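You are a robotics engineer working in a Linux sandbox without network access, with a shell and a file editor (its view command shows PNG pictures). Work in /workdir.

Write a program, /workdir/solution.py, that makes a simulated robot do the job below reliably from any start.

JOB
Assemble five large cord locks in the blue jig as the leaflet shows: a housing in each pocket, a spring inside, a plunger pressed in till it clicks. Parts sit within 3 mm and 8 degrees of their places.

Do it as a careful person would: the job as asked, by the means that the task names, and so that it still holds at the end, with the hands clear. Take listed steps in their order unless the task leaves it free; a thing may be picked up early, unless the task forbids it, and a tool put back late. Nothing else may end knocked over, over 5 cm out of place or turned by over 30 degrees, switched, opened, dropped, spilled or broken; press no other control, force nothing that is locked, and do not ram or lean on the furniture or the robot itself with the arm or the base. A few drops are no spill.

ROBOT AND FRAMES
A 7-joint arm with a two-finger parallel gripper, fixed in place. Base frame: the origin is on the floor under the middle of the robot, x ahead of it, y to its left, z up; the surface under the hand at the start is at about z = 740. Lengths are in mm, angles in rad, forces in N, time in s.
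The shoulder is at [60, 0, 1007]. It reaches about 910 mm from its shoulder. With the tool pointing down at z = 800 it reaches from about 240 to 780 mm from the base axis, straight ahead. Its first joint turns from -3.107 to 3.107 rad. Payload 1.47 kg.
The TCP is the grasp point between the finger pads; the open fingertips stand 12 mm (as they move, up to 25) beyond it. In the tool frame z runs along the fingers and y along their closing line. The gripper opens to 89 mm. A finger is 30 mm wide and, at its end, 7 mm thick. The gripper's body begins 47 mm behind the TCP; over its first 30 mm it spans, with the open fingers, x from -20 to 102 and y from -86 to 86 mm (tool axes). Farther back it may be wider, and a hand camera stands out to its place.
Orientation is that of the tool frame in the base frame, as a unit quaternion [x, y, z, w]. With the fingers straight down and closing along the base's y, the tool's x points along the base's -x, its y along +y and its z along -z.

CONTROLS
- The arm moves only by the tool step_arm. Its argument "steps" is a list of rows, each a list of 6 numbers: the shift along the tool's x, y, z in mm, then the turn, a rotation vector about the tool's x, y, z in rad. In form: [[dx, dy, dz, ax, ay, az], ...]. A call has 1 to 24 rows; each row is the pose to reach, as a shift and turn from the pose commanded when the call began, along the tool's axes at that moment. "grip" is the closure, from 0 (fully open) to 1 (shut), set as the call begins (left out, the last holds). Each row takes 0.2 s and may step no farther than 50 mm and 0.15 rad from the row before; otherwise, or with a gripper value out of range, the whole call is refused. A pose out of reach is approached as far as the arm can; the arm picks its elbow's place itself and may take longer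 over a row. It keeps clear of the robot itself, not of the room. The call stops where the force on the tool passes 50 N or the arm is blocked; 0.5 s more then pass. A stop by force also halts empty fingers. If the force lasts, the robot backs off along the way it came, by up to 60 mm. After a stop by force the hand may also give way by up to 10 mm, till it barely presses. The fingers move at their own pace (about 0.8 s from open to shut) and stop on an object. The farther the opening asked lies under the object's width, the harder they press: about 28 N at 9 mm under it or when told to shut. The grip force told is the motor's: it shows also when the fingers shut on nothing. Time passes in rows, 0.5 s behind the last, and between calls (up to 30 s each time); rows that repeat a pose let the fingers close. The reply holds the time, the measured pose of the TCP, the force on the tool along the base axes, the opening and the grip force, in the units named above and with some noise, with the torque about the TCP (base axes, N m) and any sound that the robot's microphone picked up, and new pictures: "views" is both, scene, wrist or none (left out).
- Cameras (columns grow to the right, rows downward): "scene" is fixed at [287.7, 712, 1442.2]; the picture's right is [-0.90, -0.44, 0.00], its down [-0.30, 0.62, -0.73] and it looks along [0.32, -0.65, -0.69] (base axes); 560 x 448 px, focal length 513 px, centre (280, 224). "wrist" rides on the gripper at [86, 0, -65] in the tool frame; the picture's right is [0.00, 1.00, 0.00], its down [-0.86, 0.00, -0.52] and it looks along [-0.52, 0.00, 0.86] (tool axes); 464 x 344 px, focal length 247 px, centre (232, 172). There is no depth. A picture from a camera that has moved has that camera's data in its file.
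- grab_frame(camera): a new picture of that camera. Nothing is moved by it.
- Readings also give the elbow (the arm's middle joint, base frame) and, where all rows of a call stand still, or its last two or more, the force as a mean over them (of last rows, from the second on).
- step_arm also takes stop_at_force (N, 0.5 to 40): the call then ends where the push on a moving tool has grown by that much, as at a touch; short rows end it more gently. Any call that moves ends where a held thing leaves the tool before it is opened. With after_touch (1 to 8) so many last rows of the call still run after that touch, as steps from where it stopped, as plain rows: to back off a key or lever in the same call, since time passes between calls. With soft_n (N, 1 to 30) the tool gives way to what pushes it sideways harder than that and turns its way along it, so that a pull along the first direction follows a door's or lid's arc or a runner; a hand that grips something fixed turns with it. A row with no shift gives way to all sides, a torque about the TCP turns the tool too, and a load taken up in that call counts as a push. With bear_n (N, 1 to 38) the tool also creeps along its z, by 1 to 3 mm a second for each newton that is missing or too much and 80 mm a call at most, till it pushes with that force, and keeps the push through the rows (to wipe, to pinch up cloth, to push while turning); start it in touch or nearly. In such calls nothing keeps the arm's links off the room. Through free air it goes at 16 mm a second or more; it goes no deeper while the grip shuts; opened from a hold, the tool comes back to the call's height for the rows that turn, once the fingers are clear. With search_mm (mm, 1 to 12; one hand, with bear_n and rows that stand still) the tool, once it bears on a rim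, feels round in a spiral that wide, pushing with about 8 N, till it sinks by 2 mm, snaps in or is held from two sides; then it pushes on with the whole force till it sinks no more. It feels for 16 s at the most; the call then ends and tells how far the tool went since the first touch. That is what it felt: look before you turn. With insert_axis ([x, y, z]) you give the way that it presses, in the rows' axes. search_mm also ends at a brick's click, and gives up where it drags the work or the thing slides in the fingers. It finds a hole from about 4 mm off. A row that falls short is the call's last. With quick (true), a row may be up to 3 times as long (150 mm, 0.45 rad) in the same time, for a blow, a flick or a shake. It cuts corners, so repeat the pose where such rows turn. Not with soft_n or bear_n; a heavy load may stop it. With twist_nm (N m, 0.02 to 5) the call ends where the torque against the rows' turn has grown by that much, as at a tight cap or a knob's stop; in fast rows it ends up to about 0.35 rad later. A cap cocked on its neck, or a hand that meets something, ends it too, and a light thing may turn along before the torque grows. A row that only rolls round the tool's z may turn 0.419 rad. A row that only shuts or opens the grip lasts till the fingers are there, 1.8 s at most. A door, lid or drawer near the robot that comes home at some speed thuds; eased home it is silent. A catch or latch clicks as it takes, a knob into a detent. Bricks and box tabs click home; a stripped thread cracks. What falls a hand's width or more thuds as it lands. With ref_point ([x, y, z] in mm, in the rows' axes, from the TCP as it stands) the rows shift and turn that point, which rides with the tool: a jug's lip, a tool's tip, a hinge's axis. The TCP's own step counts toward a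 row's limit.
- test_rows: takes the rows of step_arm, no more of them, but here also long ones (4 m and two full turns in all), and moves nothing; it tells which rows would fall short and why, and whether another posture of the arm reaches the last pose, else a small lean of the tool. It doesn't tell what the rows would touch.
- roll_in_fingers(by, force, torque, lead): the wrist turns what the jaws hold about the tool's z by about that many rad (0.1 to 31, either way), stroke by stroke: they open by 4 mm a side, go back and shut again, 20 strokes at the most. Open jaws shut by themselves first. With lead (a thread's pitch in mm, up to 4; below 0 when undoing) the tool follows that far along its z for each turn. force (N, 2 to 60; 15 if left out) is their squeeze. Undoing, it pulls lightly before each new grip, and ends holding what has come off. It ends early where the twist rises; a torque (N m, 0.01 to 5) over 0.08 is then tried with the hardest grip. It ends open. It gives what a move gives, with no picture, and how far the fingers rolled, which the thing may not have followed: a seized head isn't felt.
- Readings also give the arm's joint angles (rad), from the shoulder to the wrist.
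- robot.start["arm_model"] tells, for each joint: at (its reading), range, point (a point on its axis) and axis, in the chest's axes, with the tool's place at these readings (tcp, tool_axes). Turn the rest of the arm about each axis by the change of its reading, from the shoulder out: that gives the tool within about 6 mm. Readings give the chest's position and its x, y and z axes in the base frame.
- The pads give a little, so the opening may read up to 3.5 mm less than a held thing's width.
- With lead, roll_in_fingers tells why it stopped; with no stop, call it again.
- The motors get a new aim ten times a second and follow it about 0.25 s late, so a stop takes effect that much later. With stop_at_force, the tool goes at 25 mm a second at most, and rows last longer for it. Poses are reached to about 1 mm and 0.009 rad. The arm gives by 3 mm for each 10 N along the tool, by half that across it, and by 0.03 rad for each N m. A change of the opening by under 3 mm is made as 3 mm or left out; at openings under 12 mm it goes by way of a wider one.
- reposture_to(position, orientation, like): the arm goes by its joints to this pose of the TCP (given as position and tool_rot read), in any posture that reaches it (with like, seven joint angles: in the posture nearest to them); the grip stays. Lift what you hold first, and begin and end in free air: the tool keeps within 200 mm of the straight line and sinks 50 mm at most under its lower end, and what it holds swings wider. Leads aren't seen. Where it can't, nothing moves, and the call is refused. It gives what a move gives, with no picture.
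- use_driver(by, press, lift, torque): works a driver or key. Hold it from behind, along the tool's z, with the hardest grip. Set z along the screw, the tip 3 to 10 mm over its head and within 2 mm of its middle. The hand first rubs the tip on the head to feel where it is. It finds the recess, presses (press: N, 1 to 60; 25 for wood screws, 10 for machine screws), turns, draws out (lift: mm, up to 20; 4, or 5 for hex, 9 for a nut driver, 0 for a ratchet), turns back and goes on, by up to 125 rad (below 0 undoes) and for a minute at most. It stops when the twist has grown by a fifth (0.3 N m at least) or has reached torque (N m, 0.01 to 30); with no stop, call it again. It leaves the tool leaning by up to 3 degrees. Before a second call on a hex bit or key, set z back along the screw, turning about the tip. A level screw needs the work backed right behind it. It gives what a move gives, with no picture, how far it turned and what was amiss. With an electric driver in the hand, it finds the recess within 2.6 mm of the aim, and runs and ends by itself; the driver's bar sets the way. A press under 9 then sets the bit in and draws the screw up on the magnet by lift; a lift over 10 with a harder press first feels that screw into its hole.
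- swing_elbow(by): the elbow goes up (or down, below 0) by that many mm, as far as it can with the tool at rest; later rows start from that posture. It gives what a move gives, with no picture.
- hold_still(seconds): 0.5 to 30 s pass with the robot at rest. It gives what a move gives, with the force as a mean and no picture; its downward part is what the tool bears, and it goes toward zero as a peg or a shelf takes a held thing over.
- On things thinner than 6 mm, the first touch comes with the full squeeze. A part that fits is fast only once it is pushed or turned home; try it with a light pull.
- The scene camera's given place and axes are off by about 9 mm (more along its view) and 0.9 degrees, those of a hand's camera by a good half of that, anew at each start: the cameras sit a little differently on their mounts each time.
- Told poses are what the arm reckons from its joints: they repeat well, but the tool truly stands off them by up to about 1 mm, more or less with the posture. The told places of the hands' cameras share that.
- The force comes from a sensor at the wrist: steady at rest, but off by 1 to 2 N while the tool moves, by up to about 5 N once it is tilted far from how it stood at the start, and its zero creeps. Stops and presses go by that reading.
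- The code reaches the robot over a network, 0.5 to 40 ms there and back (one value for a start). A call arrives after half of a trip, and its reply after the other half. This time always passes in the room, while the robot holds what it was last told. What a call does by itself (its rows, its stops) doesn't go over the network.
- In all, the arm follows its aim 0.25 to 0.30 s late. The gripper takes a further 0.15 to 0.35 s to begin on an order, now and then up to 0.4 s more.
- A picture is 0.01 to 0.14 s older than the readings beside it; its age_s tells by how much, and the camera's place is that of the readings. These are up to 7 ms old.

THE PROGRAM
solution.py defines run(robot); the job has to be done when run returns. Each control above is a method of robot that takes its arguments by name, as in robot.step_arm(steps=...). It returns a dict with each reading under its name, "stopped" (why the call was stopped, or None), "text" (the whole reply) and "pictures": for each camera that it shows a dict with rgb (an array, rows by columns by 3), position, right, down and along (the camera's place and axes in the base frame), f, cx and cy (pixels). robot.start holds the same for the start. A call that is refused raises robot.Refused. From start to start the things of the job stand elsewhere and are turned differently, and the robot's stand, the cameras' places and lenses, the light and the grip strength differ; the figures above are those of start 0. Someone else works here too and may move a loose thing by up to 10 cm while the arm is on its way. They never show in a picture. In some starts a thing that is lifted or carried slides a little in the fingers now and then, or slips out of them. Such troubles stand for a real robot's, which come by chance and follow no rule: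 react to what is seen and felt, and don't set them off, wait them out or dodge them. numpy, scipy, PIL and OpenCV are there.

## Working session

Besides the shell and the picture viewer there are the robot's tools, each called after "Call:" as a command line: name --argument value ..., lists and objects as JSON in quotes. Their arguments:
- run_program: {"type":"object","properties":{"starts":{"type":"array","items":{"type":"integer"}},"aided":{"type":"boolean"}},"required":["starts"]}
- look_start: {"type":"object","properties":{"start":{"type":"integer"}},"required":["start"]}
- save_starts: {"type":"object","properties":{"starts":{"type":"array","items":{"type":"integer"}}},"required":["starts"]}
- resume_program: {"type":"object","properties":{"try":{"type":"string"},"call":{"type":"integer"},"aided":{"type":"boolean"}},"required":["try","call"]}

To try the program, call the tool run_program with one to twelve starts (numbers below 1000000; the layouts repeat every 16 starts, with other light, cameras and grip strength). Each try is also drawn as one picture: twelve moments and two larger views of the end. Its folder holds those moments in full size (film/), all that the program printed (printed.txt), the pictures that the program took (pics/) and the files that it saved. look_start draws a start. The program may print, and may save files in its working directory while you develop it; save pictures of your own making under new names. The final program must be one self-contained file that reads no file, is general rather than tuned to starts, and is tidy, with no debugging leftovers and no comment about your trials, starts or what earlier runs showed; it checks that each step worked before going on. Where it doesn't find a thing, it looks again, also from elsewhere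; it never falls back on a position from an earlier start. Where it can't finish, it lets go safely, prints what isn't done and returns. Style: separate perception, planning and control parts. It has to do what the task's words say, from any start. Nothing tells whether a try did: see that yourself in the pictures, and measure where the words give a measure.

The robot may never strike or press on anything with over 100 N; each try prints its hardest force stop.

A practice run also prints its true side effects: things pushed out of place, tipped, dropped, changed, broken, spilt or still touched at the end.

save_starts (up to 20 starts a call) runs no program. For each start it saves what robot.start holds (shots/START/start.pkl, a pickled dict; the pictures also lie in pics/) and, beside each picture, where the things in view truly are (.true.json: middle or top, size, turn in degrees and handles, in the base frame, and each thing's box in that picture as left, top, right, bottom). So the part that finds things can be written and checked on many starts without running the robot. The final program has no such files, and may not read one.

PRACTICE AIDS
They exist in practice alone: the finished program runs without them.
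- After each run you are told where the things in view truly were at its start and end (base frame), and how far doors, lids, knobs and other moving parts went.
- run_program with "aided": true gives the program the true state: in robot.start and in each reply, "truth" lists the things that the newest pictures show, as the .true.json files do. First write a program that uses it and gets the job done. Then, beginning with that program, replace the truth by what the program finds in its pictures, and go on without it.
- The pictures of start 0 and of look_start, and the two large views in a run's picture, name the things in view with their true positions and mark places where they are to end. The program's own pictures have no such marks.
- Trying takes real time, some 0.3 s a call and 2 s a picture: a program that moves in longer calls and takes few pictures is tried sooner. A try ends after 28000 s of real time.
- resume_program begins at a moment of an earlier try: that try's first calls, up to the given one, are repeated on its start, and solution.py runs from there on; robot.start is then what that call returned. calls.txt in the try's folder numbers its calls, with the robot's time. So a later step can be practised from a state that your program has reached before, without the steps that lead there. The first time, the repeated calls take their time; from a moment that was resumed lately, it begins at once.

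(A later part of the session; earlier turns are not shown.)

```bash
cd /workdir && cat src/50_handling.py src/60_job.py src/28_world.py
```

```text
# ======================================================================
# Control: picking, placing and pressing
# ======================================================================

TOUCH = 3.5                          # the force that counts as a touch
PROBES = [(0, 0), (0, -1.6), (0, 1.6), (1.7, 0), (-1.7, 0), (0, 0), (0, -3.2), (0, 3.2)]    # around a seat, in the jig's axes


class Handler:
    """The steps of handling one part. Each raises Trouble if it doesn't work."""

    def __init__(self, pilot, bench):
        self.pilot, self.arm, self.bench = pilot, pilot.arm, bench

    def go(self, goal, cargo=None, then=None):
        if not self.pilot.travel(goal, self.bench.airspace(), cargo, then):
            raise Trouble("no way there")

    def above(self, pose, points, height):
        """The pose raised till these points of the tool frame are that high over all that is near."""
        lack = height - self.bench.relief().headroom(pose(points), 10)
        return pose.shifted(UP * max(lack, 0.0))

    def hover(self, move):
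        """Go over the part with the fingers set for it; returns the view from there."""
        self.arm.open_to(move.opening)
        self.go(self.above(move.pick, finger_points(move.opening), 14), then=move.pick)
        return self.pilot.picture()

    def pick(self, move):
        arm, goal = self.arm, move.pick
        top = Pose([*goal.p[:2], arm.aim.p[2]], goal.R)
        arm.line(top)
        arm.settle()
        if arm.feel(goal.p - top.p, TOUCH, mm=2.0):
            short = arm.pose.p[2] - goal.p[2]
            log("pick touch", short)
            if short > 2.5:
                arm.line(top)
                raise Blocked("the fingers met something on the way down")
            arm.line(goal.shifted(UP * (short + 0.7)))
        arm.settle()
        taken_at = arm.pose
        width = arm.grip()
        log("grip", width, "miss", goal.gap(taken_at))
        fits = -4 < width - move.grip.width < 1.5 if move.grip.square else width > 5
        if not fits:
            arm.open_to(move.opening)
            arm.line(top)
            raise Blocked(f"the fingers closed to {width:.1f} mm")
        miss = goal.gap(taken_at).reshape(2, 3) @ goal.R * ((1, 0, 1), (0, 1, 0))    # the fingers take out the rest
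        move.hold = move.hold * Pose(miss[0], rot(miss[1]))
        arm.line(top, mm=15.0)
        keep("lift", self.pilot.picture() and arm.reading, move)

    def carry(self, move):
        """Bring the held part over its target."""
        cargo = move.hold.inverse()(move.part.kind.vertices)
        load = np.vstack([cargo, finger_points(move.opening)])
        over = self.above(move.place, load, 10)
        if move.target.exact:
            self.go(over.shifted(-30 * self.bench.jig.R[:, 1]), cargo, then=move.place)
            keep("hand", self.pilot.picture() and self.arm.reading, move)
            self.arm.line(over)
        else:
            self.go(over, cargo, then=move.place)

    def lower(self, move):
        """Let the part down till it touches; at a seat, try around it till it goes in."""
        arm, goal = self.arm, move.place
        entry = -self.bench.relief().headroom((goal * move.hold.inverse())(move.part.kind.vertices), 3)
        height = max(entry, 0) + 5
        for probe in PROBES if move.target.exact else PROBES[:1]:
            start = goal.shifted(self.bench.jig.R @ (*probe, height))
            arm.line(start, mm=10.0)
            arm.settle()
            arm.feel(-UP * (height + 2), TOUCH)
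            log("lower", probe, "at", self.bench.jig.R.T @ (arm.pose.p - goal.p))
            if arm.pose.p[2] < goal.p[2] + max(move.target.drop - move.drop + 2, 4.5):
                return
            arm.line(start, mm=5.0)
        raise Trouble("it doesn't go in" if move.target.exact else "something is in the way")

    def let_go(self, move):
        """Open a little and rise straight up."""
        arm = self.arm
        arm.open_to(arm.held + 2 * RELEASE_GAP + 1)
        arm.line(arm.aim.shifted(UP * 12), mm=6.0)
        arm.line(arm.aim.shifted(UP * 25))

    def put_back(self, move):
        cargo = move.hold.inverse()(move.part.kind.vertices)
        self.go(self.above(move.pick, np.vstack([cargo, finger_points(move.opening)]), 10), cargo, then=move.pick)
        self.arm.feel(move.pick.p - self.arm.aim.p, TOUCH, mm=1.5)
        self.let_go(move)

    def drag(self, start, end):
        """Bear lightly on a part with the shut fingertips and draw it along."""
        arm = self.arm
        arm.open_to(0)
        self.go(self.above(start, finger_points(0), 10), then=start)
        arm.settle()
        touched = arm.feel(start.p - 3 * UP - arm.aim.p, TOUCH)
        log("drag touch", touched, arm.pose.p - start.p)
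        if touched and arm.pose.p[2] < start.p[2] + 3:
            arm.shove(-0.8 * UP)
            arm.feel(end.p - start.p, 3 * TOUCH, mm=2.0)
            log("dragged", arm.pose.p - end.p, arm.force)
        arm.line(arm.aim.shifted(UP * 35), mm=12.0)

    def press(self, pocket):
        """Push the plunger down with the shut fingertips; True if it clicked."""
        arm, jig = self.arm, self.bench.jig
        top = Pose(jig([POCKET_XS[pocket], 0, PLUNGER_TOP + finger_reach(0)]), hand_axes(heading(jig.R[:, 1])))
        arm.open_to(0)
        self.go(top.shifted(UP * 14), then=top)
        arm.settle()
        free = arm.mean_force()
        touched = arm.feel(-UP * 19, TOUCH)
        log("press touch", touched, arm.pose.p - top.p)
        clicked = False
        if touched and arm.pose.p[2] < top.p[2] + 8:
            start = arm.pose
            for _ in range(16):
                push, drift = arm.force - free, arm.pose.p - start.p
                if clicked or push[2] > 34 or drift[2] < -6:
                    break
                aside = np.clip(0.2 * push - 0.8 * drift, -1.5, 1.5) * (1, 1, 0)
                arm.shove(aside - UP * (3.5 if push[2] < 15 else 1.8))
                clicked = "snap" in arm.sounds or "click" in arm.sounds
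                log("   push", arm.force - free, arm.pose.p - start.p, arm.sounds)
            arm.shove(start.p - arm.aim.p, rows=3)
        arm.line(top.shifted(UP * 25), mm=12.0)
        return clicked
# ======================================================================
# The job
# ======================================================================

JIG_LOOKS = [((0, -40, 220), 0), ((-60, 50, 170), 0), ((-70, -30, 180), 0.8), ((20, -40, 190), 1.6),
             ((60, 50, 170), 0), ((70, -30, 180), -0.8), ((-20, -40, 190), -1.6)]    # eye in the jig's frame, turn
TRIES = 16                           # for each step at each pocket
SURVEYS = 4                          # further searches of the whole bench


class Job:
    def __init__(self, robot):
        self.robot, self.pilot = robot, Pilot(robot)
        self.arm, self.kinematics = self.pilot.arm, self.pilot.kinematics
        self.bench = self.handler = None
        self.clicked, self.tries, self.surveys_left = set(), collections.Counter(), SURVEYS
        self.barred, self.failures = [], []      # poses of the tool, and places of parts, at which a try failed

    # ---- looking ----

    def find_jig(self):
        """The jig's rough frame from the scene camera, or else from looks around."""
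        shoulder = self.kinematics.shoulder
        jig = spot_jig(View(self.robot.start), shoulder)
        for bearing in (0.0, -0.8, 0.8, -1.5, 1.5):
            if jig is not None:
                break
            pose = Pose(shoulder + rot_z(bearing) @ (330, 0, 130), hand_axes(bearing, 0.9))
            joints = self.kinematics.posture(pose)
            if joints is not None and self.arm.swing(pose, joints):
                jig = spot_jig(View(self.robot.grab_frame(camera="scene")), shoulder) \
                    or spot_jig(self.pilot.picture(), shoulder)
        if jig is None:
            raise Trouble("the jig wasn't found")
        return jig

    def measure_jig(self, jig):
        """The jig's exact frame and the views that gave it; calibrates the hand camera."""
        for _ in range(3):
            relief, away = blind_relief(jig), heading(jig.R[:, 1])
            views = [self.pilot.look(jig([0, 0, JIG_SIZE[2]]), jig(eye), relief, yaw=away - turn) for eye, turn in JIG_LOOKS]
            views = list(filter(None, views))
            if len(views) > 3:
                jig, agreement = calibrate(views, jig, self.pilot.camera)
                log("jig", jig.p, agreement, self.pilot.camera.mount.p)
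                if agreement > 0.7:
                    return jig, views
        raise Trouble("the jig couldn't be measured")

    def sweep(self, jig, relief, shift=(0, 0, 0)):
        """Views of the whole bench, row by row."""
        places = [np.add((x, y, 0), shift) for row, y in enumerate((120, -5, -130))
                  for x in (225, 75, -75, -225)[::1 - 2 * (row % 2)]]
        views = [self.pilot.look(jig(place - (0, 20, 0)), jig(place + (0, 0, 250)), relief) for place in places]
        return list(filter(None, views))

    def search_bench(self):
        """Look into the pockets and over the whole bench again, from other places than before."""
        self.surveys_left -= 1
        for pocket in set(POCKETS) - self.clicked:
            self.look_into(pocket)
        shift = rot_z(2.1 * self.surveys_left) @ (35, 0, 0)
        self.bench.take_stock(self.sweep(self.bench.jig, self.bench.airspace(), shift), 350)
        log("stock", [(p.kind.name[0], p.pose.p.round(), round(p.score, 2)) for p in self.bench.loose])
        self.barred = []

    def look_at(self, place, offset, **wishes):
        """A view of the place from that offset: outward, to the left and up."""
        eye = place + rot_z(self.kinematics.outward(place)) @ offset
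        return self.pilot.look(place, eye, self.bench.airspace(), **wishes)

    def search_near(self, place, radius=125):
        """Find anew all parts around a place."""
        place = np.r_[place[:2], self.bench.jig.p[2]]
        views = list(filter(None, [self.look_at(place, offset) for offset in ((-35, -65, 230), (50, 0, 230), (-35, 65, 230))]))
        if views:
            self.bench.forget(place, radius)
            found = self.bench.notice(views, place, radius + 10)
            log("near", [(p.kind.name, p.pose.p, p.score) for p in found])

    def inspect(self, part):
        """Close views of a loose part, with its pose brought up to date from them."""
        place, views, shown = part.pose.p, [], True
        for side in (35, -55):
            views += filter(None, [self.look_at(place, (25, side, 155))])
            shown = not views or self.bench.confirm(part, views)
            if views and shown and part.score > SURE[part.kind]:
                break
        if not shown:
            raise Missing(place)
        if views:
            self.bench.notice(views, place, 70, SURE)
        return views

    def look_into(self, pocket):
        """Look straight down into a pocket, and note how many parts are seated there."""
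        view = self.look_at(self.bench.seat(SPRING, pocket).p, (0, 0, 155), overhead=True)
        keep("seat", self.arm.reading, ("any", pocket))
        if view is None:
            raise Trouble(f"there is no view of pocket {pocket + 1}")
        self.bench.counts[pocket] = self.bench.count_in(pocket, view)
        return self.bench.counts[pocket]

    # ---- handling ----

    def planner(self, part):
        return GraspPlanner(self.kinematics, self.bench.relief(without=part), self.barred)

    def shift_part(self, part, pocket):
        """Move a part to its seat, if this pocket is due to get it, or to a better
        place on the table. False if there is no way to take it."""
        bench, handler = self.bench, self.handler
        views, due = self.inspect(part), part.kind is KINDS[bench.counts[pocket]]
        move = plan_move(self.planner(part), part, bench.seat(part.kind, pocket) if due else None)
        log(part.kind.name, pocket, part.pose.p, part.score, describe(move, self.kinematics))
        if move is None:
            return False
        stance = part.pose.inverse() * move.part.pose
        try:
            views.append(handler.hover(move))
            keep("hover", self.arm.reading, move)
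            if not bench.confirm(part, views[-1:], turned=False) or not bench.confirm(part, views, turned=False):
                raise Missing(part.pose.p)
            move.part = Part(part.kind, part.pose * stance)
            handler.pick(move)
        except Blocked:
            self.barred.append(move.pick)
            raise
        bench.loose.remove(part)
        try:
            handler.carry(move)
            handler.lower(move)
        except Trouble:
            if self.arm.held:
                self.barred.append(move.pick)
                handler.put_back(move)
            raise
        handler.let_go(move)
        if not move.target.exact:
            bench.loose.append(Part(part.kind, move.target.pose, part.score))
        elif self.look_into(pocket) <= KINDS.index(part.kind):
            raise Trouble(f"it doesn't show in pocket {pocket + 1}")
        else:
            self.barred, self.failures = [], [place for place in self.failures if part.distance(place) > 8]
        return True

    def drag_part(self, part, pocket):
        """Draw a part out of a tight spot. False if there is no way to."""
        way = plan_drag(self.planner(part), part) if part.lying else None
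        log("drag", part.kind.name, part.pose.p, way and (way[1].p - way[0].p, way[0].R[:, 2]))
        if way is None:
            return False
        self.failures.append(part.pose.p)
        self.barred.append(way[0])
        self.handler.drag(*way)
        self.arm.open_to(30)
        self.search_near(part.pose.p, 70)
        return True

    def options(self, kind):
        """What may be done toward seating a part of this kind, as (rank, action, part): clear the jig,
        bring a part, make room around one or draw it out. Doubts and failures set an option back."""
        own = [part for part in self.bench.loose if part.kind is kind]
        for part in self.bench.loose:
            setback = 2.5 * sum(part.distance(place) < 8 for place in self.failures) \
                + 20 * max(0.0, SURE[part.kind] - part.score) + part.distance(self.arm.pose.p) / 1000
            if self.bench.on_jig(part):
                yield from ((setback, self.shift_part, part), (setback + 1, self.drag_part, part))
            elif part in own:
                yield from ((setback + 2, self.shift_part, part), (setback + 6, self.drag_part, part))
            elif any(part.distance(other.pose.p) < 55 for other in own):
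                yield setback + 5, self.shift_part, part

    def fill(self, kind, pocket):
        """One move toward getting a part of this kind into its seat, or else a search for one."""
        for rank, action, part in sorted(self.options(kind), key=lambda option: option[0]):
            if rank > 7 + 2 * (SURVEYS - self.surveys_left) and self.surveys_left:
                break
            try:
                if action(part, pocket):
                    return
            except Trouble:
                self.failures.append(part.pose.p)
                raise
        if self.surveys_left:
            self.search_bench()

    def press(self, pocket):
        if self.handler.press(pocket):
            self.clicked.add(pocket)
        else:
            self.look_into(pocket)
            raise Trouble("the plunger didn't click")

    def next_pocket(self):
        """The pocket that is next in the leaflet's order, or None when there is no more to do."""
        counts = self.bench.counts
        waiting = [k for k in POCKETS if k not in self.clicked and self.tries[k, counts[k]] < TRIES]
        return min(waiting, key=lambda k: min(counts[k], 2), default=None)

    def assemble(self):
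        jig, views = self.measure_jig(self.find_jig())
        self.arm.open_to(30)
        self.bench = Bench(jig, views + self.sweep(jig, blind_relief(jig)))
        log("stock", [(p.kind.name[0], round(p.score, 2)) for p in self.bench.loose])
        self.handler = Handler(self.pilot, self.bench)
        for pocket in iter(self.next_pocket, None):
            count = self.bench.counts[pocket]
            self.tries[pocket, count] += 1
            try:
                self.fill(KINDS[count], pocket) if count < len(KINDS) else self.press(pocket)
            except Trouble as trouble:
                if self.arm.held:
                    raise
                print(f"Pocket {pocket + 1}, {KINDS[min(count, 2)].name}: {trouble}; looking again.")
                self.arm.open_to(30)
                self.search_near(trouble.place if isinstance(trouble, Missing) else self.arm.pose.p)
                if not isinstance(trouble, (Missing, Blocked)):
                    self.look_into(pocket)

    def withdraw(self):
        """Let go of whatever is still held, gently, and take the hand clear."""
        arm = self.arm
        if arm.held:
            arm.feel(UP * (TABLE_Z - arm.aim.p[2]), TOUCH, mm=2.0)
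            arm.open_to(arm.held + 2 * RELEASE_GAP)
        arm.line(arm.aim.shifted(UP * max(0.0, TABLE_Z + 200 - arm.aim.p[2])))

    def report(self):
        for pocket in POCKETS:
            if pocket not in self.clicked:
                lacking = [f"no {kind.name}" for kind in KINDS[self.bench.counts[pocket] if self.bench else 0:]]
                print(f"Not done: pocket {pocket + 1} has {', '.join(lacking) or 'a plunger that did not click'}.")
        print(f"{len(self.clicked)} of {len(POCKETS)} cord locks are assembled.")


def run(robot):
    job = Job(robot)
    try:
        job.assemble()
    except (Trouble, robot.Refused) as trouble:
        print(f"Stopped: {trouble}.")
    job.withdraw()
    job.report()
# ======================================================================
# Perception: what is known of the bench
# ======================================================================

LIKELY = {HOUSING: 0.5, SPRING: 0.28, PLUNGER: 0.45}    # scores from which a fit counts as a part
SURE = {HOUSING: 0.7, SPRING: 0.45, PLUNGER: 0.7}
FLIGHT_LEVEL = 40                                        # above any loose part, wherever it may have got to


class Bench:
    """The jig, the things around it, the loose parts and the parts in their seats."""

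    def __init__(self, jig, views):
        self.jig, self.ground = jig, jig_relief(jig)
        self.bars = add_bars(self.ground, views)
        self.loose = []
        self.counts = [0 for _ in POCKETS]               # how many of its three parts each pocket holds
        self.take_stock(views, 275)

    def take_stock(self, views, half_width):
        """Find all loose parts and obstacles anew, from views of the whole bench."""
        foot, slope = leaflet_foot(self.jig, views)
        self.field = np.zeros(Relief.SHAPE, np.float32)
        corners = [(x, y) for x in (-half_width, half_width) for y in (-320, foot + slope * x - 3)]
        paint_hull(self.field, corners - Relief.CORNER, 1)
        self.loose = []
        self.notice(views, self.jig.p, 600)
        sure = [part for part in self.parts() if part.score > SURE[part.kind]]
        self.obstacles = other_things(self.ground, views, sure, foot, slope)
        for bar, x in itertools.product(self.bars, POCKET_XS):
            self.obstacles.add(self.ground.into(bar(rectangle(x, 0, 4, 4))), PEG_HEIGHT)

    def parts(self, without=None):
        return [part for part in self.loose + self.seated() if part is not without]

    def seated(self, but=None):
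        return [Part(kind, self.seat(kind, pocket), 1.0)
                for pocket in POCKETS if pocket != but for kind in KINDS[:self.counts[pocket]]]

    def seat(self, kind, pocket):
        return self.jig * Pose([POCKET_XS[pocket], 0, kind.seat])

    def on_jig(self, part):
        return bool(np.all(np.abs(self.ground.into(part.pose.p)[:2]) < np.array(JIG_SIZE[:2]) / 2))

    def relief(self, without=None):
        return self.obstacles.with_parts(self.parts(without))

    def airspace(self):
        """The relief to keep above on the way from place to place."""
        return Relief(self.jig, np.maximum(self.relief().heights, FLIGHT_LEVEL))

    def forget(self, place, radius):
        self.loose = [part for part in self.loose if part.distance(place) > radius]

    def notice(self, views, place, radius, least=LIKELY):
        """Add the parts that the views show near this place and that weren't known."""
        region = np.zeros(Relief.SHAPE, np.float32)
        cv2.circle(region, tuple(int(v) for v in self.ground.into(place)[:2] - Relief.CORNER), radius, 1, -1)
        found = Finder(views, self.ground, self.parts()).search(KINDS[min(self.counts):], region * self.field)
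        empty = [self.seat(HOUSING, pocket).p for pocket in POCKETS if not self.counts[pocket]]    # these hide much
        found = [part for part in found
                 if part.score > least[part.kind] * (0.65 if any(part.distance(seat) < 12 for seat in empty) else 1)
                 and all(other.distance(part.pose.p) > 8 for other in self.parts())]
        for part in found:
            pocket = min(POCKETS, key=lambda k: part.distance(self.seat(HOUSING, k).p))
            seat = self.seat(HOUSING, pocket)
            if part.kind is HOUSING and part.pose.R[2, 2] > 0.99 and np.linalg.norm(part.pose.p - seat.p) < 3:
                self.counts[pocket] = 1
            else:
                self.loose.append(part)
        return found

    def confirm(self, part, views, turned=True):
        """Fit a known part to new views; False if it doesn't show in them.
        With `turned` it may have been turned or shifted a little since it was last seen."""
        finder = Finder(views, self.ground, self.parts(part))
        fit = finder.refine(part, finder.clues, reaches=(5, 3, 2))
        if turned:
            fit = finder.improve(fit, finder.clues)
            if fit.score < SURE[part.kind]:
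                fit = max(filter(None, [fit, finder.identify([part.kind], part.pose.p)]), key=lambda p: p.score)
        log("   confirm", part.kind.name, part.pose.gap(fit.pose), fit.score, fit.detail)
        if fit.score > 0.6 * LIKELY[part.kind]:
            part.pose, part.score = fit.pose, fit.score
        return fit.score > 0.6 * LIKELY[part.kind]

    def count_in(self, pocket, view):
        """How many parts a view from straight above shows to be seated in the pocket."""
        seat, finder = self.seat(HOUSING, pocket), Finder([view], self.ground, self.loose + self.seated(but=pocket))
        fit = finder.refine(Part(HOUSING, seat), finder.clues)
        edged = sum((np.abs(rim.errors(fit.pose)) < 1).sum() / max(rim.asked, 1) for rim in finder.clues[0].rims(fit, 2))
        blue = sample(view.blue, view.project(seat(box(range(-10, 11), range(-6, 7), (18,))))).mean()
        mouth = sample(view.value, view.project(seat(box(np.linspace(-5, 5, 15), np.linspace(-2.8, 2.8, 9), (24,)))))
        darkest, usual, brightest = np.percentile(mouth, (3, 50, 97))
        shine, offset = spring_ring(view, self.seat(SPRING, pocket))
        log("   seat", pocket, seat.gap(fit.pose)[:2], "rim", edged, "blue", blue, "ring", shine, offset, "mouth", darkest, usual, brightest)
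        if blue > 0.4 or edged < 0.55 or fit.distance(seat.p) > 2.5:
            return 0
        if shine > 0.15 or brightest > 0.9:
            return 2
        return 3 if darkest > 0.45 * usual and self.counts[pocket] >= 2 else 1


def spring_ring(view, seat):
    """How far the brightest ring near a spring's seat outshines its middle, and how far it is off."""
    centres = box(np.arange(-3, 3.1, 0.3), np.arange(-1.8, 1.9, 0.3), (8,))
    around = loft([(0, 3.9, 3.9)], count=24)
    ring, middle = (sample(view.value, view.project(seat(centres[:, None] + k * around))) for k in (1, 0.3))
    shine = np.percentile(ring, 35, axis=1) - middle.mean(axis=1)
    return float(shine.max()), centres[shine.argmax(), :2]
```

```bash
cd /workdir && cat src/24_bench.py src/26_parts.py; cat x_log.py x_chaos.py t_plan.py
```

```text
# ======================================================================
# Perception: the bench as a height map
# ======================================================================

class Relief:
    """Heights above the table in 1 mm cells, in the jig's frame."""

    CORNER = np.array([-480.0, -340.0])
    SHAPE = (680, 960)

    def __init__(self, frame, heights=None):
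        self.frame, self.into = frame, frame.inverse()
        self.heights = np.zeros(self.SHAPE, np.float32) if heights is None else heights.copy()
        self.grown = {}

    def add(self, local_points, height):
        """Raise the cells under these points' hull to that height."""
        cover = np.zeros(self.SHAPE, np.float32)
        paint_hull(cover, local_points[:, :2] - self.CORNER, float(height))
        np.maximum(self.heights, cover, out=self.heights)
        self.grown = {}

    def with_parts(self, parts):
        relief = Relief(self.frame, self.heights)
        for part in parts:
            points = self.into(part.vertices)
            top = points[:, 2].max()
            relief.add(points[points[:, 2] > top - 3], top)
            relief.add(points, max(top - 3, 0) if part.kind is HOUSING else top)
        return relief

    def lookup(self, x, y, margin):
        """The height at these coordinates of the frame, the highest within `margin`."""
        if margin not in self.grown:
            self.grown[margin] = cv2.dilate(self.heights, disc(2 * margin + 1))
        columns = np.clip(x + np.float32(0.5 - self.CORNER[0]), 0, self.SHAPE[1] - 1).astype(np.int32)
        rows = np.clip(y + np.float32(0.5 - self.CORNER[1]), 0, self.SHAPE[0] - 1).astype(np.int32)
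        return self.grown[margin].take(rows * self.SHAPE[1] + columns)

    def under(self, points, margin=0):
        """The z of the ground under points of the base frame."""
        local = self.into(points)
        return self.frame.p[2] + self.lookup(local[..., 0], local[..., 1], margin)

    def headroom(self, points, margin=0):
        return float((points[:, 2] - self.under(points, margin)).min())

    def headrooms(self, places, offsets, margin=0):
        """The headroom of one set of points at each of many places."""
        x, y, z = (place[:, None] + offset for place, offset in
                   zip(self.into(places).T.astype(np.float32), (offsets @ self.frame.R).T.astype(np.float32)))
        return (z - self.lookup(x, y, margin)).min(axis=1)

    def homography(self, view, height):
        return view.homography(self.frame([*self.CORNER, height]), *self.frame.R.T[:2])

    def flatten(self, view, image, height):
        """What the image shows of the level plane at that height, cell by cell."""
        return cv2.warpPerspective(image, self.homography(view, height), self.SHAPE[::-1],
                                   flags=cv2.INTER_LINEAR | cv2.WARP_INVERSE_MAP)

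    def mosaic(self, views, images, weights, height):
        """The images' weighted mean on that plane, and the sum of the weights."""
        total = sum(self.flatten(v, image * weight, height) for v, image, weight in zip(views, images, weights))
        count = sum(self.flatten(v, weight, height) for v, weight in zip(views, weights))
        return total / np.maximum(count, 1e-3), count

    def seen_from(self, view):
        """For each pixel, the height at which its ray meets the ground."""
        image = np.zeros(view.rgb.shape[:2], np.float32)
        for height in np.arange(0.0, self.heights.max() + 1, 2):
            solid = (self.heights >= max(height, 1)).astype(np.uint8)
            image[cv2.warpPerspective(solid, self.homography(view, height), view.size, flags=cv2.INTER_NEAREST) > 0] \
                = max(height, 1)
        return image


def rectangle(x, y, length, width, angle=0.0):
    return Pose([x, y, 0], rot_z(angle))(box((-length / 2, length / 2), (-width / 2, width / 2), (0,)))


def jig_relief(jig):
    relief = Relief(jig)
    relief.add(JIG_CORNERS, JIG_SIZE[2])
    for x in POCKET_XS:
        for grow, height in ((1.0, JIG_SIZE[2] - 1), (-1.0, POCKET_FLOOR)):
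            corners = rectangle(x, 0, POCKET_SIZE[0] + grow, POCKET_SIZE[1] + grow)
            paint_hull(relief.heights, corners[:, :2] - relief.CORNER, height)
    for side in (-1, 1):             # the tabs that it is screwed down by
        relief.add(rectangle(side * (JIG_SIZE[0] / 2 + 11), 0, 22, 24), 2)
        relief.add(rectangle(side * (JIG_SIZE[0] / 2 + 11), 0, 8, 8), 4)
    return relief


BAR_CORNERS = box(*[(-s / 2, s / 2) for s in BAR_SIZE[:2]], (0, BAR_SIZE[2]))


def add_bars(ground, views):
    """Finds the wooden bars by their colour and raises the ground under them."""
    wood, count = ground.mosaic(views, [ramp(v.redness, 0.06, 0.14) for v in views],
                                [v.unmasked for v in views], BAR_SIZE[2])
    solid = cv2.morphologyEx(((wood > 0.6) & (count > 0.5)).astype(np.uint8), cv2.MORPH_CLOSE, disc(3))
    for angle in np.radians(np.arange(-45, 46, 3)):
        stick = np.zeros((161, 161), np.uint8)
        paint_hull(stick, rectangle(80, 80, 150, 1, angle)[:, :2], 1)
        wood[cv2.morphologyEx(solid, cv2.MORPH_OPEN, stick) > 0] += 2
    count, labels = cv2.connectedComponents((wood > 2).astype(np.uint8))
    bars = []
    for label in range(1, count):
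        middle, sides, angle = cv2.minAreaRect(np.argwhere(labels == label)[:, ::-1].astype(np.float32))
        if 200 < max(sides) < 260 and 18 < min(sides) < 42:
            angle = math.radians(angle + (90 if sides[0] < sides[1] else 0))
            bars.append(fit_bar(ground.frame * Pose([*(middle + ground.CORNER), 0], rot_z(angle)), views))
    for bar in bars:
        ground.add(ground.into(bar(BAR_CORNERS)), BAR_SIZE[2])
    return bars


def fit_bar(bar, views):
    for reach in (6, 3):
        matches = []
        for view in views:
            points, normals = outline_points(view, [bar(BAR_CORNERS)], 6)
            shown = sample(view.unmasked, view.project(points)) > 0.99
            matches.append(EdgeMatch(view, bar.inverse()(points[shown]), view.project(points[shown]), normals[shown],
                                     -view.redness, reach, 0.04))
        step = solve(lambda x: np.concatenate([m.errors(moved_level(bar, x)) for m in matches]),
                     np.zeros(4), reach / 3, [0.1, 0.1, 100, 0.1])
        bar = moved_level(bar, step)
    return bar


def leaflet_foot(frame, views):
    """The line (y at x = 0, slope) where the leaflet meets the table: the
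    strongest long step from shade to paper behind the work."""
    relief = Relief(frame)
    value, count = relief.mosaic(views, [v.colour[..., 2] for v in views], [v.unmasked for v in views], 0)
    seen = cv2.erode((count > 0.9).astype(np.float32), disc(7))
    rise = np.clip(cv2.Sobel(value, -1, 0, 1) * seen, 0, 0.5)
    offsets, slopes, xs = np.arange(170.0, 260), np.arange(-0.15, 0.151, 0.005), np.arange(-170.0, 171, 4)
    ys = offsets[:, None, None] + slopes[:, None] * xs
    strength = np.percentile(sample(rise, np.stack(np.broadcast_arrays(xs, ys), axis=-1) - relief.CORNER), 30, axis=2)
    i, j = np.unravel_index(strength.argmax(), strength.shape)
    return (offsets[i], slopes[j]) if strength.max() > 0.1 else (185.0, 0.0)


def leaflet_wall(foot=185.0, slope=0.0):
    """The leaflets lean back behind the work; the hand keeps out of there."""
    y, x = np.indices(Relief.SHAPE, np.float32)
    behind = y + Relief.CORNER[1] - foot - slope * np.clip(x + Relief.CORNER[0], -230, 230)
    return np.clip(behind / 0.36, 0, 280).astype(np.float32)


def blind_relief(frame):
    """What to keep above while the bench hasn't been looked over yet."""
    relief = Relief(frame)
    relief.heights[:] = TALL_THINGS
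    relief.heights[:, np.abs(np.arange(Relief.SHAPE[1]) + Relief.CORNER[0]) < 330] = LOW_THINGS
    np.maximum(relief.heights, leaflet_wall(), out=relief.heights)
    return relief


def other_things(ground, views, parts, foot, slope):
    """The relief of everything but the parts. Whatever else shows on the bench
    is given a generous height, and what wasn't seen counts as tall."""
    images = []
    for view in views:
        known = (ground.seen_from(view) > 0).astype(np.uint8) | cover(view, parts)
        pixels = np.indices(known.shape)[::-1].reshape(2, -1).T
        x, y, _ = ground.into(view.on_plane(pixels, ground.frame.p[2])).T.reshape(3, *known.shape)
        paper = (np.abs(x) < 230) & (y > foot + slope * x - 3)
        images.append(view.stuff * (1 - cv2.dilate(known | paper, disc(7))))
    solid = np.zeros(Relief.SHAPE, np.uint8)
    for height in (12, 25):
        share, count = ground.mosaic(views, images, [view.unmasked for view in views], height)
        solid |= share > 0.7
    solid = cv2.morphologyEx(cv2.morphologyEx(solid, cv2.MORPH_CLOSE, disc(21)), cv2.MORPH_OPEN, disc(11))
    far = (count < 0.5) | (np.abs(np.arange(Relief.SHAPE[1]) + Relief.CORNER[0]) > 385)
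    layers = [ground.heights, cv2.dilate(solid, disc(7)) * np.float32(LOW_THINGS), far * np.float32(TALL_THINGS),
              leaflet_wall(foot, slope)]
    return Relief(ground.frame, np.maximum.reduce(layers))


def cover(view, parts):
    """1 where the parts lie in the picture."""
    mask = np.zeros(view.rgb.shape[:2], np.uint8)
    for part in parts:
        uv = view.project(part.vertices)
        if np.abs(uv - view.centre).max() < 2000:
            paint_hull(mask, uv, 1)
    return mask
# ======================================================================
# Perception: the parts
# ======================================================================

SIDEWAYS = np.array([[math.cos(a), math.sin(a)] for a in np.radians(np.arange(-87, 88, 6))])


class Clues:
    """What one view says about parts, with the ground and the known parts allowed for."""

    def __init__(self, view, ground, known=()):
        self.view, self.table = view, ground.frame.p[2]
        self.ground = ground.seen_from(view)
        self.open = view.unmasked * (1 - cv2.dilate(cover(view, known), disc(3)))
        tabs = cv2.dilate(((self.ground > 0) & (self.ground < POCKET_FLOOR)).astype(np.uint8), disc(5))
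        self.maps = {}
        for shiny, like, trust in ((False, view.dark, self.open), (True, view.wire, self.open * (1 - tabs))):
            doubt = np.where(self.ground > 5, np.float32(0.45), np.float32(1))    # raised ground may hide a part
            votes = cv2.copyMakeBorder(((like - (1 - like) * doubt) * trust)[1:-1, 1:], 1, 1, 1, 0, cv2.BORDER_CONSTANT)
            self.maps[shiny] = like, trust, np.cumsum(votes, axis=1)

    def likeness(self, kind):
        return self.maps[kind is SPRING][0]

    def trust(self, kind):
        return self.maps[kind is SPRING][1]

    def running_votes(self, kind):
        """Sums along each row of +1 where the picture looks like this kind and -1 where it doesn't."""
        return self.maps[kind is SPRING][2]

    def sight(self, points):
        """The share of these points that nothing known hides."""
        return self.shown(points).mean()

    def shown(self, points):
        uv = self.view.project(points)
        return (sample(self.open, uv) > 0.99) & (sample(self.ground, uv) < points[:, 2] - self.table + 2.5)

    def gains(self, kind, turns, places):
        """The votes, in square mm, under the part's silhouette: a row for each
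        orientation, a column for each place."""
        middle, uv = places.mean(axis=0), self.view.project(places).astype(np.float32)
        total = 0
        for piece in kind.bulk:
            outlines = self.view.project(piece @ turns.transpose(0, 2, 1) + middle) - self.view.project(middle)
            top, bottom = outlines[..., 1].min(axis=1), outlines[..., 1].max(axis=1)
            count = 6 + int((bottom - top).max() / 4)
            ys = top[:, None] + (bottom - top)[:, None] * (np.arange(count) + 0.5) / count
            for side in (-1, 1):
                extents = (outlines @ (SIDEWAYS * (side, 1)).T).max(axis=1)
                xs = side * ((extents[:, None] - ys[..., None] * SIDEWAYS[:, 1]) / SIDEWAYS[:, 0]).min(axis=2)
                ends = np.stack([xs - 0.5, ys], axis=-1).astype(np.float32)[:, :, None] + uv
                sums = sample(self.running_votes(kind), ends, border=cv2.BORDER_REPLICATE).sum(axis=1)
                total = total + side * sums * ((bottom - top) / count)[:, None]
        return total / self.view.scale(middle) ** 2

    def edges(self, part, reach):
        """Matches for the part's outline."""
        points, normals = outline_points(self.view, [part.pose(piece) for piece in part.kind.pieces], 2)
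        shown = self.shown(points) & (sample(self.open, self.view.project(points) + 2 * normals) > 0.99)
        image, least = (-self.view.lines, 0.1) if part.kind is SPRING else (self.view.lightness, 0.06)
        return EdgeMatch(self.view, part.pose.inverse()(points[shown]), self.view.project(points[shown]),
                         normals[shown], image, reach, least)

    def openings(self, part):
        """For each opening that faces the camera: its middle, and points and normals of its rim."""
        eye = part.pose.inverse()(self.view.pose.p)
        for rim, normal in part.kind.openings:
            if unit(eye - rim[0]) @ normal > 0.45:
                points, normals = outline_points(self.view, [part.pose(rim)], 2)
                shown = self.shown(points)
                yield part.pose(rim.mean(axis=0)), points[shown], normals[shown]

    def rims(self, part, reach):
        """Matches for the rims of the part's openings."""
        return [EdgeMatch(self.view, part.pose.inverse()(points), self.view.project(points), normals,
                          self.view.value, reach, 0.03) for _, points, normals in self.openings(part)]

    def tally(self, part):
        """Hits and tries of four tests: edges on the outline, openings darker than
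        their rims, the kind's look within the outline, and that look beyond it."""
        view, sums = self.view, np.zeros((4, 2))
        match = self.edges(part, 2)
        sums[0] = (np.abs(match.errors(part.pose)) < 1.2).sum(), match.asked
        for middle, points, _ in self.openings(part):
            inner, outer = (sample(view.value, view.project(middle + k * (points - middle))) for k in (0.6, 1.2))
            sums[1] += (inner < 0.85 * outer).sum(), len(points)
        points, normals = outline_points(view, [part.pose(piece) for piece in part.kind.pieces], 2)
        inner = part.pose.p + (points - part.pose.p) * np.resize([0.3, 0.55, 0.8], (len(points), 1))
        for row, uv, use in ((2, view.project(inner), self.shown(points)), (3, view.project(points) + 4 * normals, 1)):
            trust = sample(self.trust(part.kind), uv) * use
            sums[row] = sample(self.likeness(part.kind), uv) @ trust, trust.sum()
        return sums


class Finder:
    """Finds parts in a set of views and fits their models to them."""

    def __init__(self, views, ground, known=()):
        self.ground = ground
        self.clues = [Clues(view, ground, known) for view in views]

    def best_clues(self, place, count=5):
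        """The views that show this place most closely and most wholly."""
        probes = place + box((-10, 0, 10), (-10, 0, 10), (0, 12))
        sights = [(clues.sight(probes), clues) for clues in self.clues]
        sights.sort(key=lambda pair: -pair[0] ** 2 * pair[1].view.scale(place))
        return [clues for sight, clues in sights[:count] if sight > 0.3]

    def spots(self, kind, region):
        """Places in the region (a mask of cells) where the views agree on something of this kind's look."""
        ground, merit = self.ground, np.zeros(Relief.SHAPE, np.float32)
        for height in (5, 12, 19, 27):
            weights = [clues.trust(kind) * (clues.ground < height) for clues in self.clues]
            share, count = ground.mosaic([c.view for c in self.clues], [c.likeness(kind) for c in self.clues],
                                         weights, height)
            share *= (ground.heights < height) & (ground.heights > height - 22)
            merit = np.maximum(merit, cv2.GaussianBlur(share * np.minimum(count / 1.5, 1), (0, 0), 2.5))
        merit *= region
        spots = []
        while merit.max() > (0.3 if kind is SPRING else 0.5) and len(spots) < 45:
            y, x = np.unravel_index(merit.argmax(), merit.shape)
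            spots.append(ground.frame([*(ground.CORNER + (x, y)), ground.heights[y, x] + 5]))
            cv2.circle(merit, (int(x), int(y)), 13 if kind is SPRING else 17, 0, -1)
        return spots

    def guesses(self, kinds, place, clues, radius=12):
        """For each kind and way to rest, the pose near the place that covers the most votes."""
        ground, found = self.ground, []
        pitch = 1.0 if kinds[0] is SPRING else 1.5
        grid = place + box(*[np.arange(-radius, radius + 0.1, pitch)] * 2, (0,))
        lowest, highest = ground.under(grid), ground.under(grid, 2)
        for level in np.unique(lowest):
            spots = grid[(lowest == level) & (highest < level + 4.5)]
            if len(spots) * pitch ** 2 < 40:
                continue
            for kind in kinds:
                for rest in kind.rests:
                    spots[:, 2] = level + kind.lift(rest)
                    turns = np.array([rot_z(yaw) @ rest for yaw in kind.yaws(rest)])
                    gains = sum(c.gains(kind, turns, spots) for c in clues) / len(clues)
                    i, j = np.unravel_index(gains.argmax(), gains.shape)
                    found.append(Part(kind, Pose(spots[j], turns[i]), gains[i, j]))
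        return sorted(found, key=lambda part: -part.score)

    def refine(self, part, clues, give=(3, 3, 0.3, 0.01, 0.01, 0.5), reaches=(3.5, 2.5, 2)):
        """The part moved onto the edges; `give` says how far each coordinate may be off."""
        start, step = part.pose, np.zeros(6)
        for reach in reaches:
            now = Part(part.kind, start.nudged(step * SMALL_TURNS))
            matches = [match for c in clues for match in [c.edges(now, reach)] + c.rims(now, min(reach, 2.5))]
            step = solve(lambda x: np.concatenate([m.errors(start.nudged(x * SMALL_TURNS)) for m in matches]),
                         step, reach / 3, 2.5 * SMALL_TURNS / give)
        part = Part(part.kind, start.nudged(step * SMALL_TURNS))
        part.score = self.rate(part, clues)
        return part

    @staticmethod
    def rate(part, clues):
        """Near 1 if the silhouette is filled, stands free and has edges and openings where it should."""
        sums = sum(c.tally(part) for c in clues)
        edged, opened, filled, spilt = (sums[:, 0] + (0, 3, 0, 0)) / (sums[:, 1] + 5)
        part.detail = edged, opened, filled, spilt
        return float(edged * (filled - 0.5 * spilt) + 0.4 * (opened - 0.6))

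    def improve(self, fit, clues):
        """The fit, or a better one with the part the other way round or leaning."""
        if fit.kind is not SPRING:
            twin = self.refine(fit.end_for_end(), clues)
            fit = twin if twin.score > fit.score + (0.1 if twin.pose.R[2, 2] < -0.5 else 0.0) else fit
        if self.ground.headroom(fit.vertices, 6) < -1 and fit.score < 0.9:
            leaning = self.refine(fit, clues, give=(3, 3, 2, 0.4, 0.4, 0.5), reaches=(4, 3, 2.5, 2))
            fit = leaning if leaning.score > fit.score + 0.12 else fit
        return fit

    def identify(self, kinds, place, radius=12):
        """The part of one of these kinds that best explains the views near the place, or None."""
        clues = self.best_clues(place)
        guesses = self.guesses(kinds, place, clues[:4], radius) if clues else []
        fits = [self.refine(guess, clues) for guess in guesses[:4] if guess.score > max(0, 0.7 * guesses[0].score)]
        return self.improve(max(fits, key=lambda part: part.score), clues) if fits else None

    def search(self, kinds, region):
        """All likely parts of these kinds in the region, the likeliest first."""
        found = []
        for alike in ([k for k in kinds if k is not SPRING], [k for k in kinds if k is SPRING]):
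            for place in self.spots(alike[0], region) if alike else ():
                if not any(np.linalg.norm((part.pose.p - place)[:2]) < 9 and part.score > 0.6 for part in found):
                    found += filter(None, [self.identify(alike, place)])
        kept = []
        for part in sorted(found, key=lambda part: -part.score):
            if all(np.linalg.norm((part.pose.p - other.pose.p)[:2]) > 0.5 * (part.kind.size[1] + other.kind.size[1]) for other in kept):
                kept.append(part)
        return kept
import pickle,time,traceback,os
np.set_printoptions(suppress=True,linewidth=200,precision=2)
KEPT=[]; JOB=[]
def fmt(a):
    if isinstance(a,np.ndarray): return str(a.round(2).tolist()).replace(', ',',')
    if isinstance(a,(float,np.floating)): return f'{a:.2f}'
    if isinstance(a,(list,tuple)): return '('+' '.join(fmt(b) for b in a)+')'
    return str(a)
class Cap(BaseException): pass
def log(*a):
    if JOB[0].arm.reading['time_s']>2300 and not JOB[1:]:
        JOB.append(1); raise Cap('time cap')
    with open('log.txt','a') as f: f.write(f"{JOB[0].arm.reading['time_s']:6.0f} "+' '.join(fmt(b) for b in a)+'\n')
_print=print
def print(*a):
    log(*a)
    if not str(a[0]).startswith('  '): _print(*a)
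def pp(P): return (P.p,P.R)
def keep(tag,reading,what):
    r=dict(reading); r['tag']=tag
    if isinstance(what,Move): 
        r['what']=dict(kind=what.part.kind.name,part=pp(what.part.pose),hold=pp(what.hold),target=pp(what.target.pose),drop=what.drop)
        if r.get('truth'):
            P=what.part.pose if tag=='hover' else tool_pose(r)*what.hold.inverse()
            T=[t for t in r['truth'] if t['name']=='large '+what.part.kind.name]
            if T:
                t=min(T,key=lambda t:np.linalg.norm(t['centre']-P.p)); log('   truth',tag,t['centre']-P.p,'tool',(t['centre']-P.p)@tool_pose(r).R,'tilt',t.get('tilt'),'yaw',t.get('yaw'),'exp',math.degrees(math.acos(min(1,P.R[2,2]))))
    else: r['what']=what
    r['mount']=pp(JOB[0].pilot.camera.mount); r['jig']=pp(JOB[0].bench.jig); KEPT.append(r)
def describe(m,k):
    if m is None: return 'NONE'
    d=lambda P:f"t{math.degrees(math.asin(P.R[2,0])):.0f} y{math.degrees(wrap(heading(np.cross(UP,P.R[:,1]))-k.outward(P.p))):.0f}"
    return f"{'SEAT' if m.target.exact else 'STAGE'} {'sq' if m.grip.square else 'SKEW'}{m.grip.width} gap{(m.opening-m.grip.width)/2:.1f} {d(m.pick)} -> {d(m.place)} tip{fmt(m.hold([0,0,24]).round())} drop{m.drop:.1f} cost{m.cost:.2f}"
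_init=Job.__init__
def init(self,robot): _init(self,robot); JOB.append(self)
Job.__init__=init
TAPE=[]
class Tape:
    def __init__(s,r): s._r=r; s.start=r.start; s.Refused=r.Refused; TAPE.append(dict(r.start))
    def __getattr__(s,n):
        def f(**k):
            try: a=getattr(s._r,n)(**k)
            except s.Refused as e: TAPE.append((n,k,str(e))); raise
            TAPE.append((n,k,dict(a))); return a
        return f
_run=run
def run(robot):
    robot=Tape(robot)
    t0=time.time(); c0=time.process_time()
    try: _run(robot)
    except (Exception,Cap): _print(traceback.format_exc()[-900:])
    pickle.dump((KEPT,TAPE),open('kept.pkl','wb')); _print(f"sim {JOB[0].arm.reading['time_s']:.0f}s real {time.time()-t0:.0f}s cpu {time.process_time()-c0:.0f}s")
import random
_carry=Handler.carry; SEEN=collections.Counter()
def carry(self,move):
    n=int(os.getcwd().split('start')[-1]); k=move.part.kind.name
    if n in CHAOS and move.target.exact:
        SEEN[k]+=1; rnd=random.Random(f'{n}{k}{SEEN[k]}{SALT}')
        if SEEN[k] in ((3,) if k=='housing' else (2,5)):
            cargo=move.hold.inverse()(move.part.kind.vertices); load=np.vstack([cargo,finger_points(move.opening)])
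            over=self.above(move.place,load,10).shifted(self.bench.jig.R@(rnd.uniform(-35,35),rnd.uniform(-30,35),rnd.uniform(5,25)))
            if self.pilot.travel(over,self.bench.airspace(),cargo):
                self.arm.open_to(self.arm.held+8); self.pilot.picture(); P=(over*move.hold.inverse()).p
                T=[t for t in self.arm.reading.get('truth') or [] if t['name']=='large '+k]
                log('CHAOS from',self.bench.ground.into(P).round(),[(self.bench.ground.into(t['centre']).round(),t['tilt']) for t in T if np.linalg.norm((t['centre']-P)[:2])<90])
                raise Trouble('test drop')
    _carry(self,move)
Handler.carry=carry
CHAOS=(0,1,2,4); SALT=0
from devlib2 import *
from t_find import restname
import sys
def desc(P,k):
    t=math.degrees(math.asin(P.R[2,0])); y=math.degrees(wrap(heading(np.cross(UP,P.R[:,1]))-k.outward(P.p)))
    return f'tilt{t:4.0f} yaw{y:5.0f}'
def show(m,k,seat):
    if m is None: return 'NONE'
    direct=seat is not None and np.linalg.norm(m.target.pose.p-seat.p)<1
    tip=m.hold([0,0,24])
    return f"{'direct' if direct else 'STAGE '+restname(Part(m.part.kind,m.target.pose))} {'sq' if m.grip.square else 'SKEW'}{m.grip.width} gap{(m.opening-m.grip.width)/2:.1f} {desc(m.pick,k)} -> {desc(m.place,k)} tip{tip.round(0)} drop{m.drop:.1f} cost{m.cost:.2f}"
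if __name__=='__main__':
  for n in map(int,sys.argv[1:]):
    D,V,cam,k,jig=cached(n); g=jig_relief(jig); S=V['survey']+V['jig'][:7]; bars=add_bars(g,S)
    P=[true_part(t,jig.p[2]-740-(0.6 if t.get('tilt',0)>60 and 'plunger' in t['name'] else 0)) for t in D['things']]
    ob=other_things(g,S,P,*leaflet_foot(jig,S)); print('layout',n)
    inv=jig.inverse(); injig=lambda p: np.abs(inv(p.pose.p)[:2]/(115,15)).max()<1
    seated=[]
    def step(cands,seat):
        for p in cands:
            t0=time.time(); m=plan_move(GraspPlanner(k,ob.with_parts([q for q in P if q is not p]+seated)),p,seat)
            print(' ',p.kind.name[0],inv(p.pose.p).round().astype(int),f'r{p.distance(k.shoulder):.0f}',show(m,k,seat),f'{time.time()-t0:.0f}s',flush=True)
            if m is not None:
                P.remove(p)
                if seat is None or np.linalg.norm(m.target.pose.p-seat.p)>1: P.insert(0,Part(p.kind,m.target.pose)); return 'staged'
                seated.append(Part(p.kind,seat)); return 'done'
    for p in [p for p in P if injig(p)]: step([p],None)
    for kind in KINDS:
        for x in POCKET_XS:
            for _ in range(4):
                if step([p for p in P if p.kind is kind],jig*Pose([x,0,kind.seat]))!='staged': break
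```

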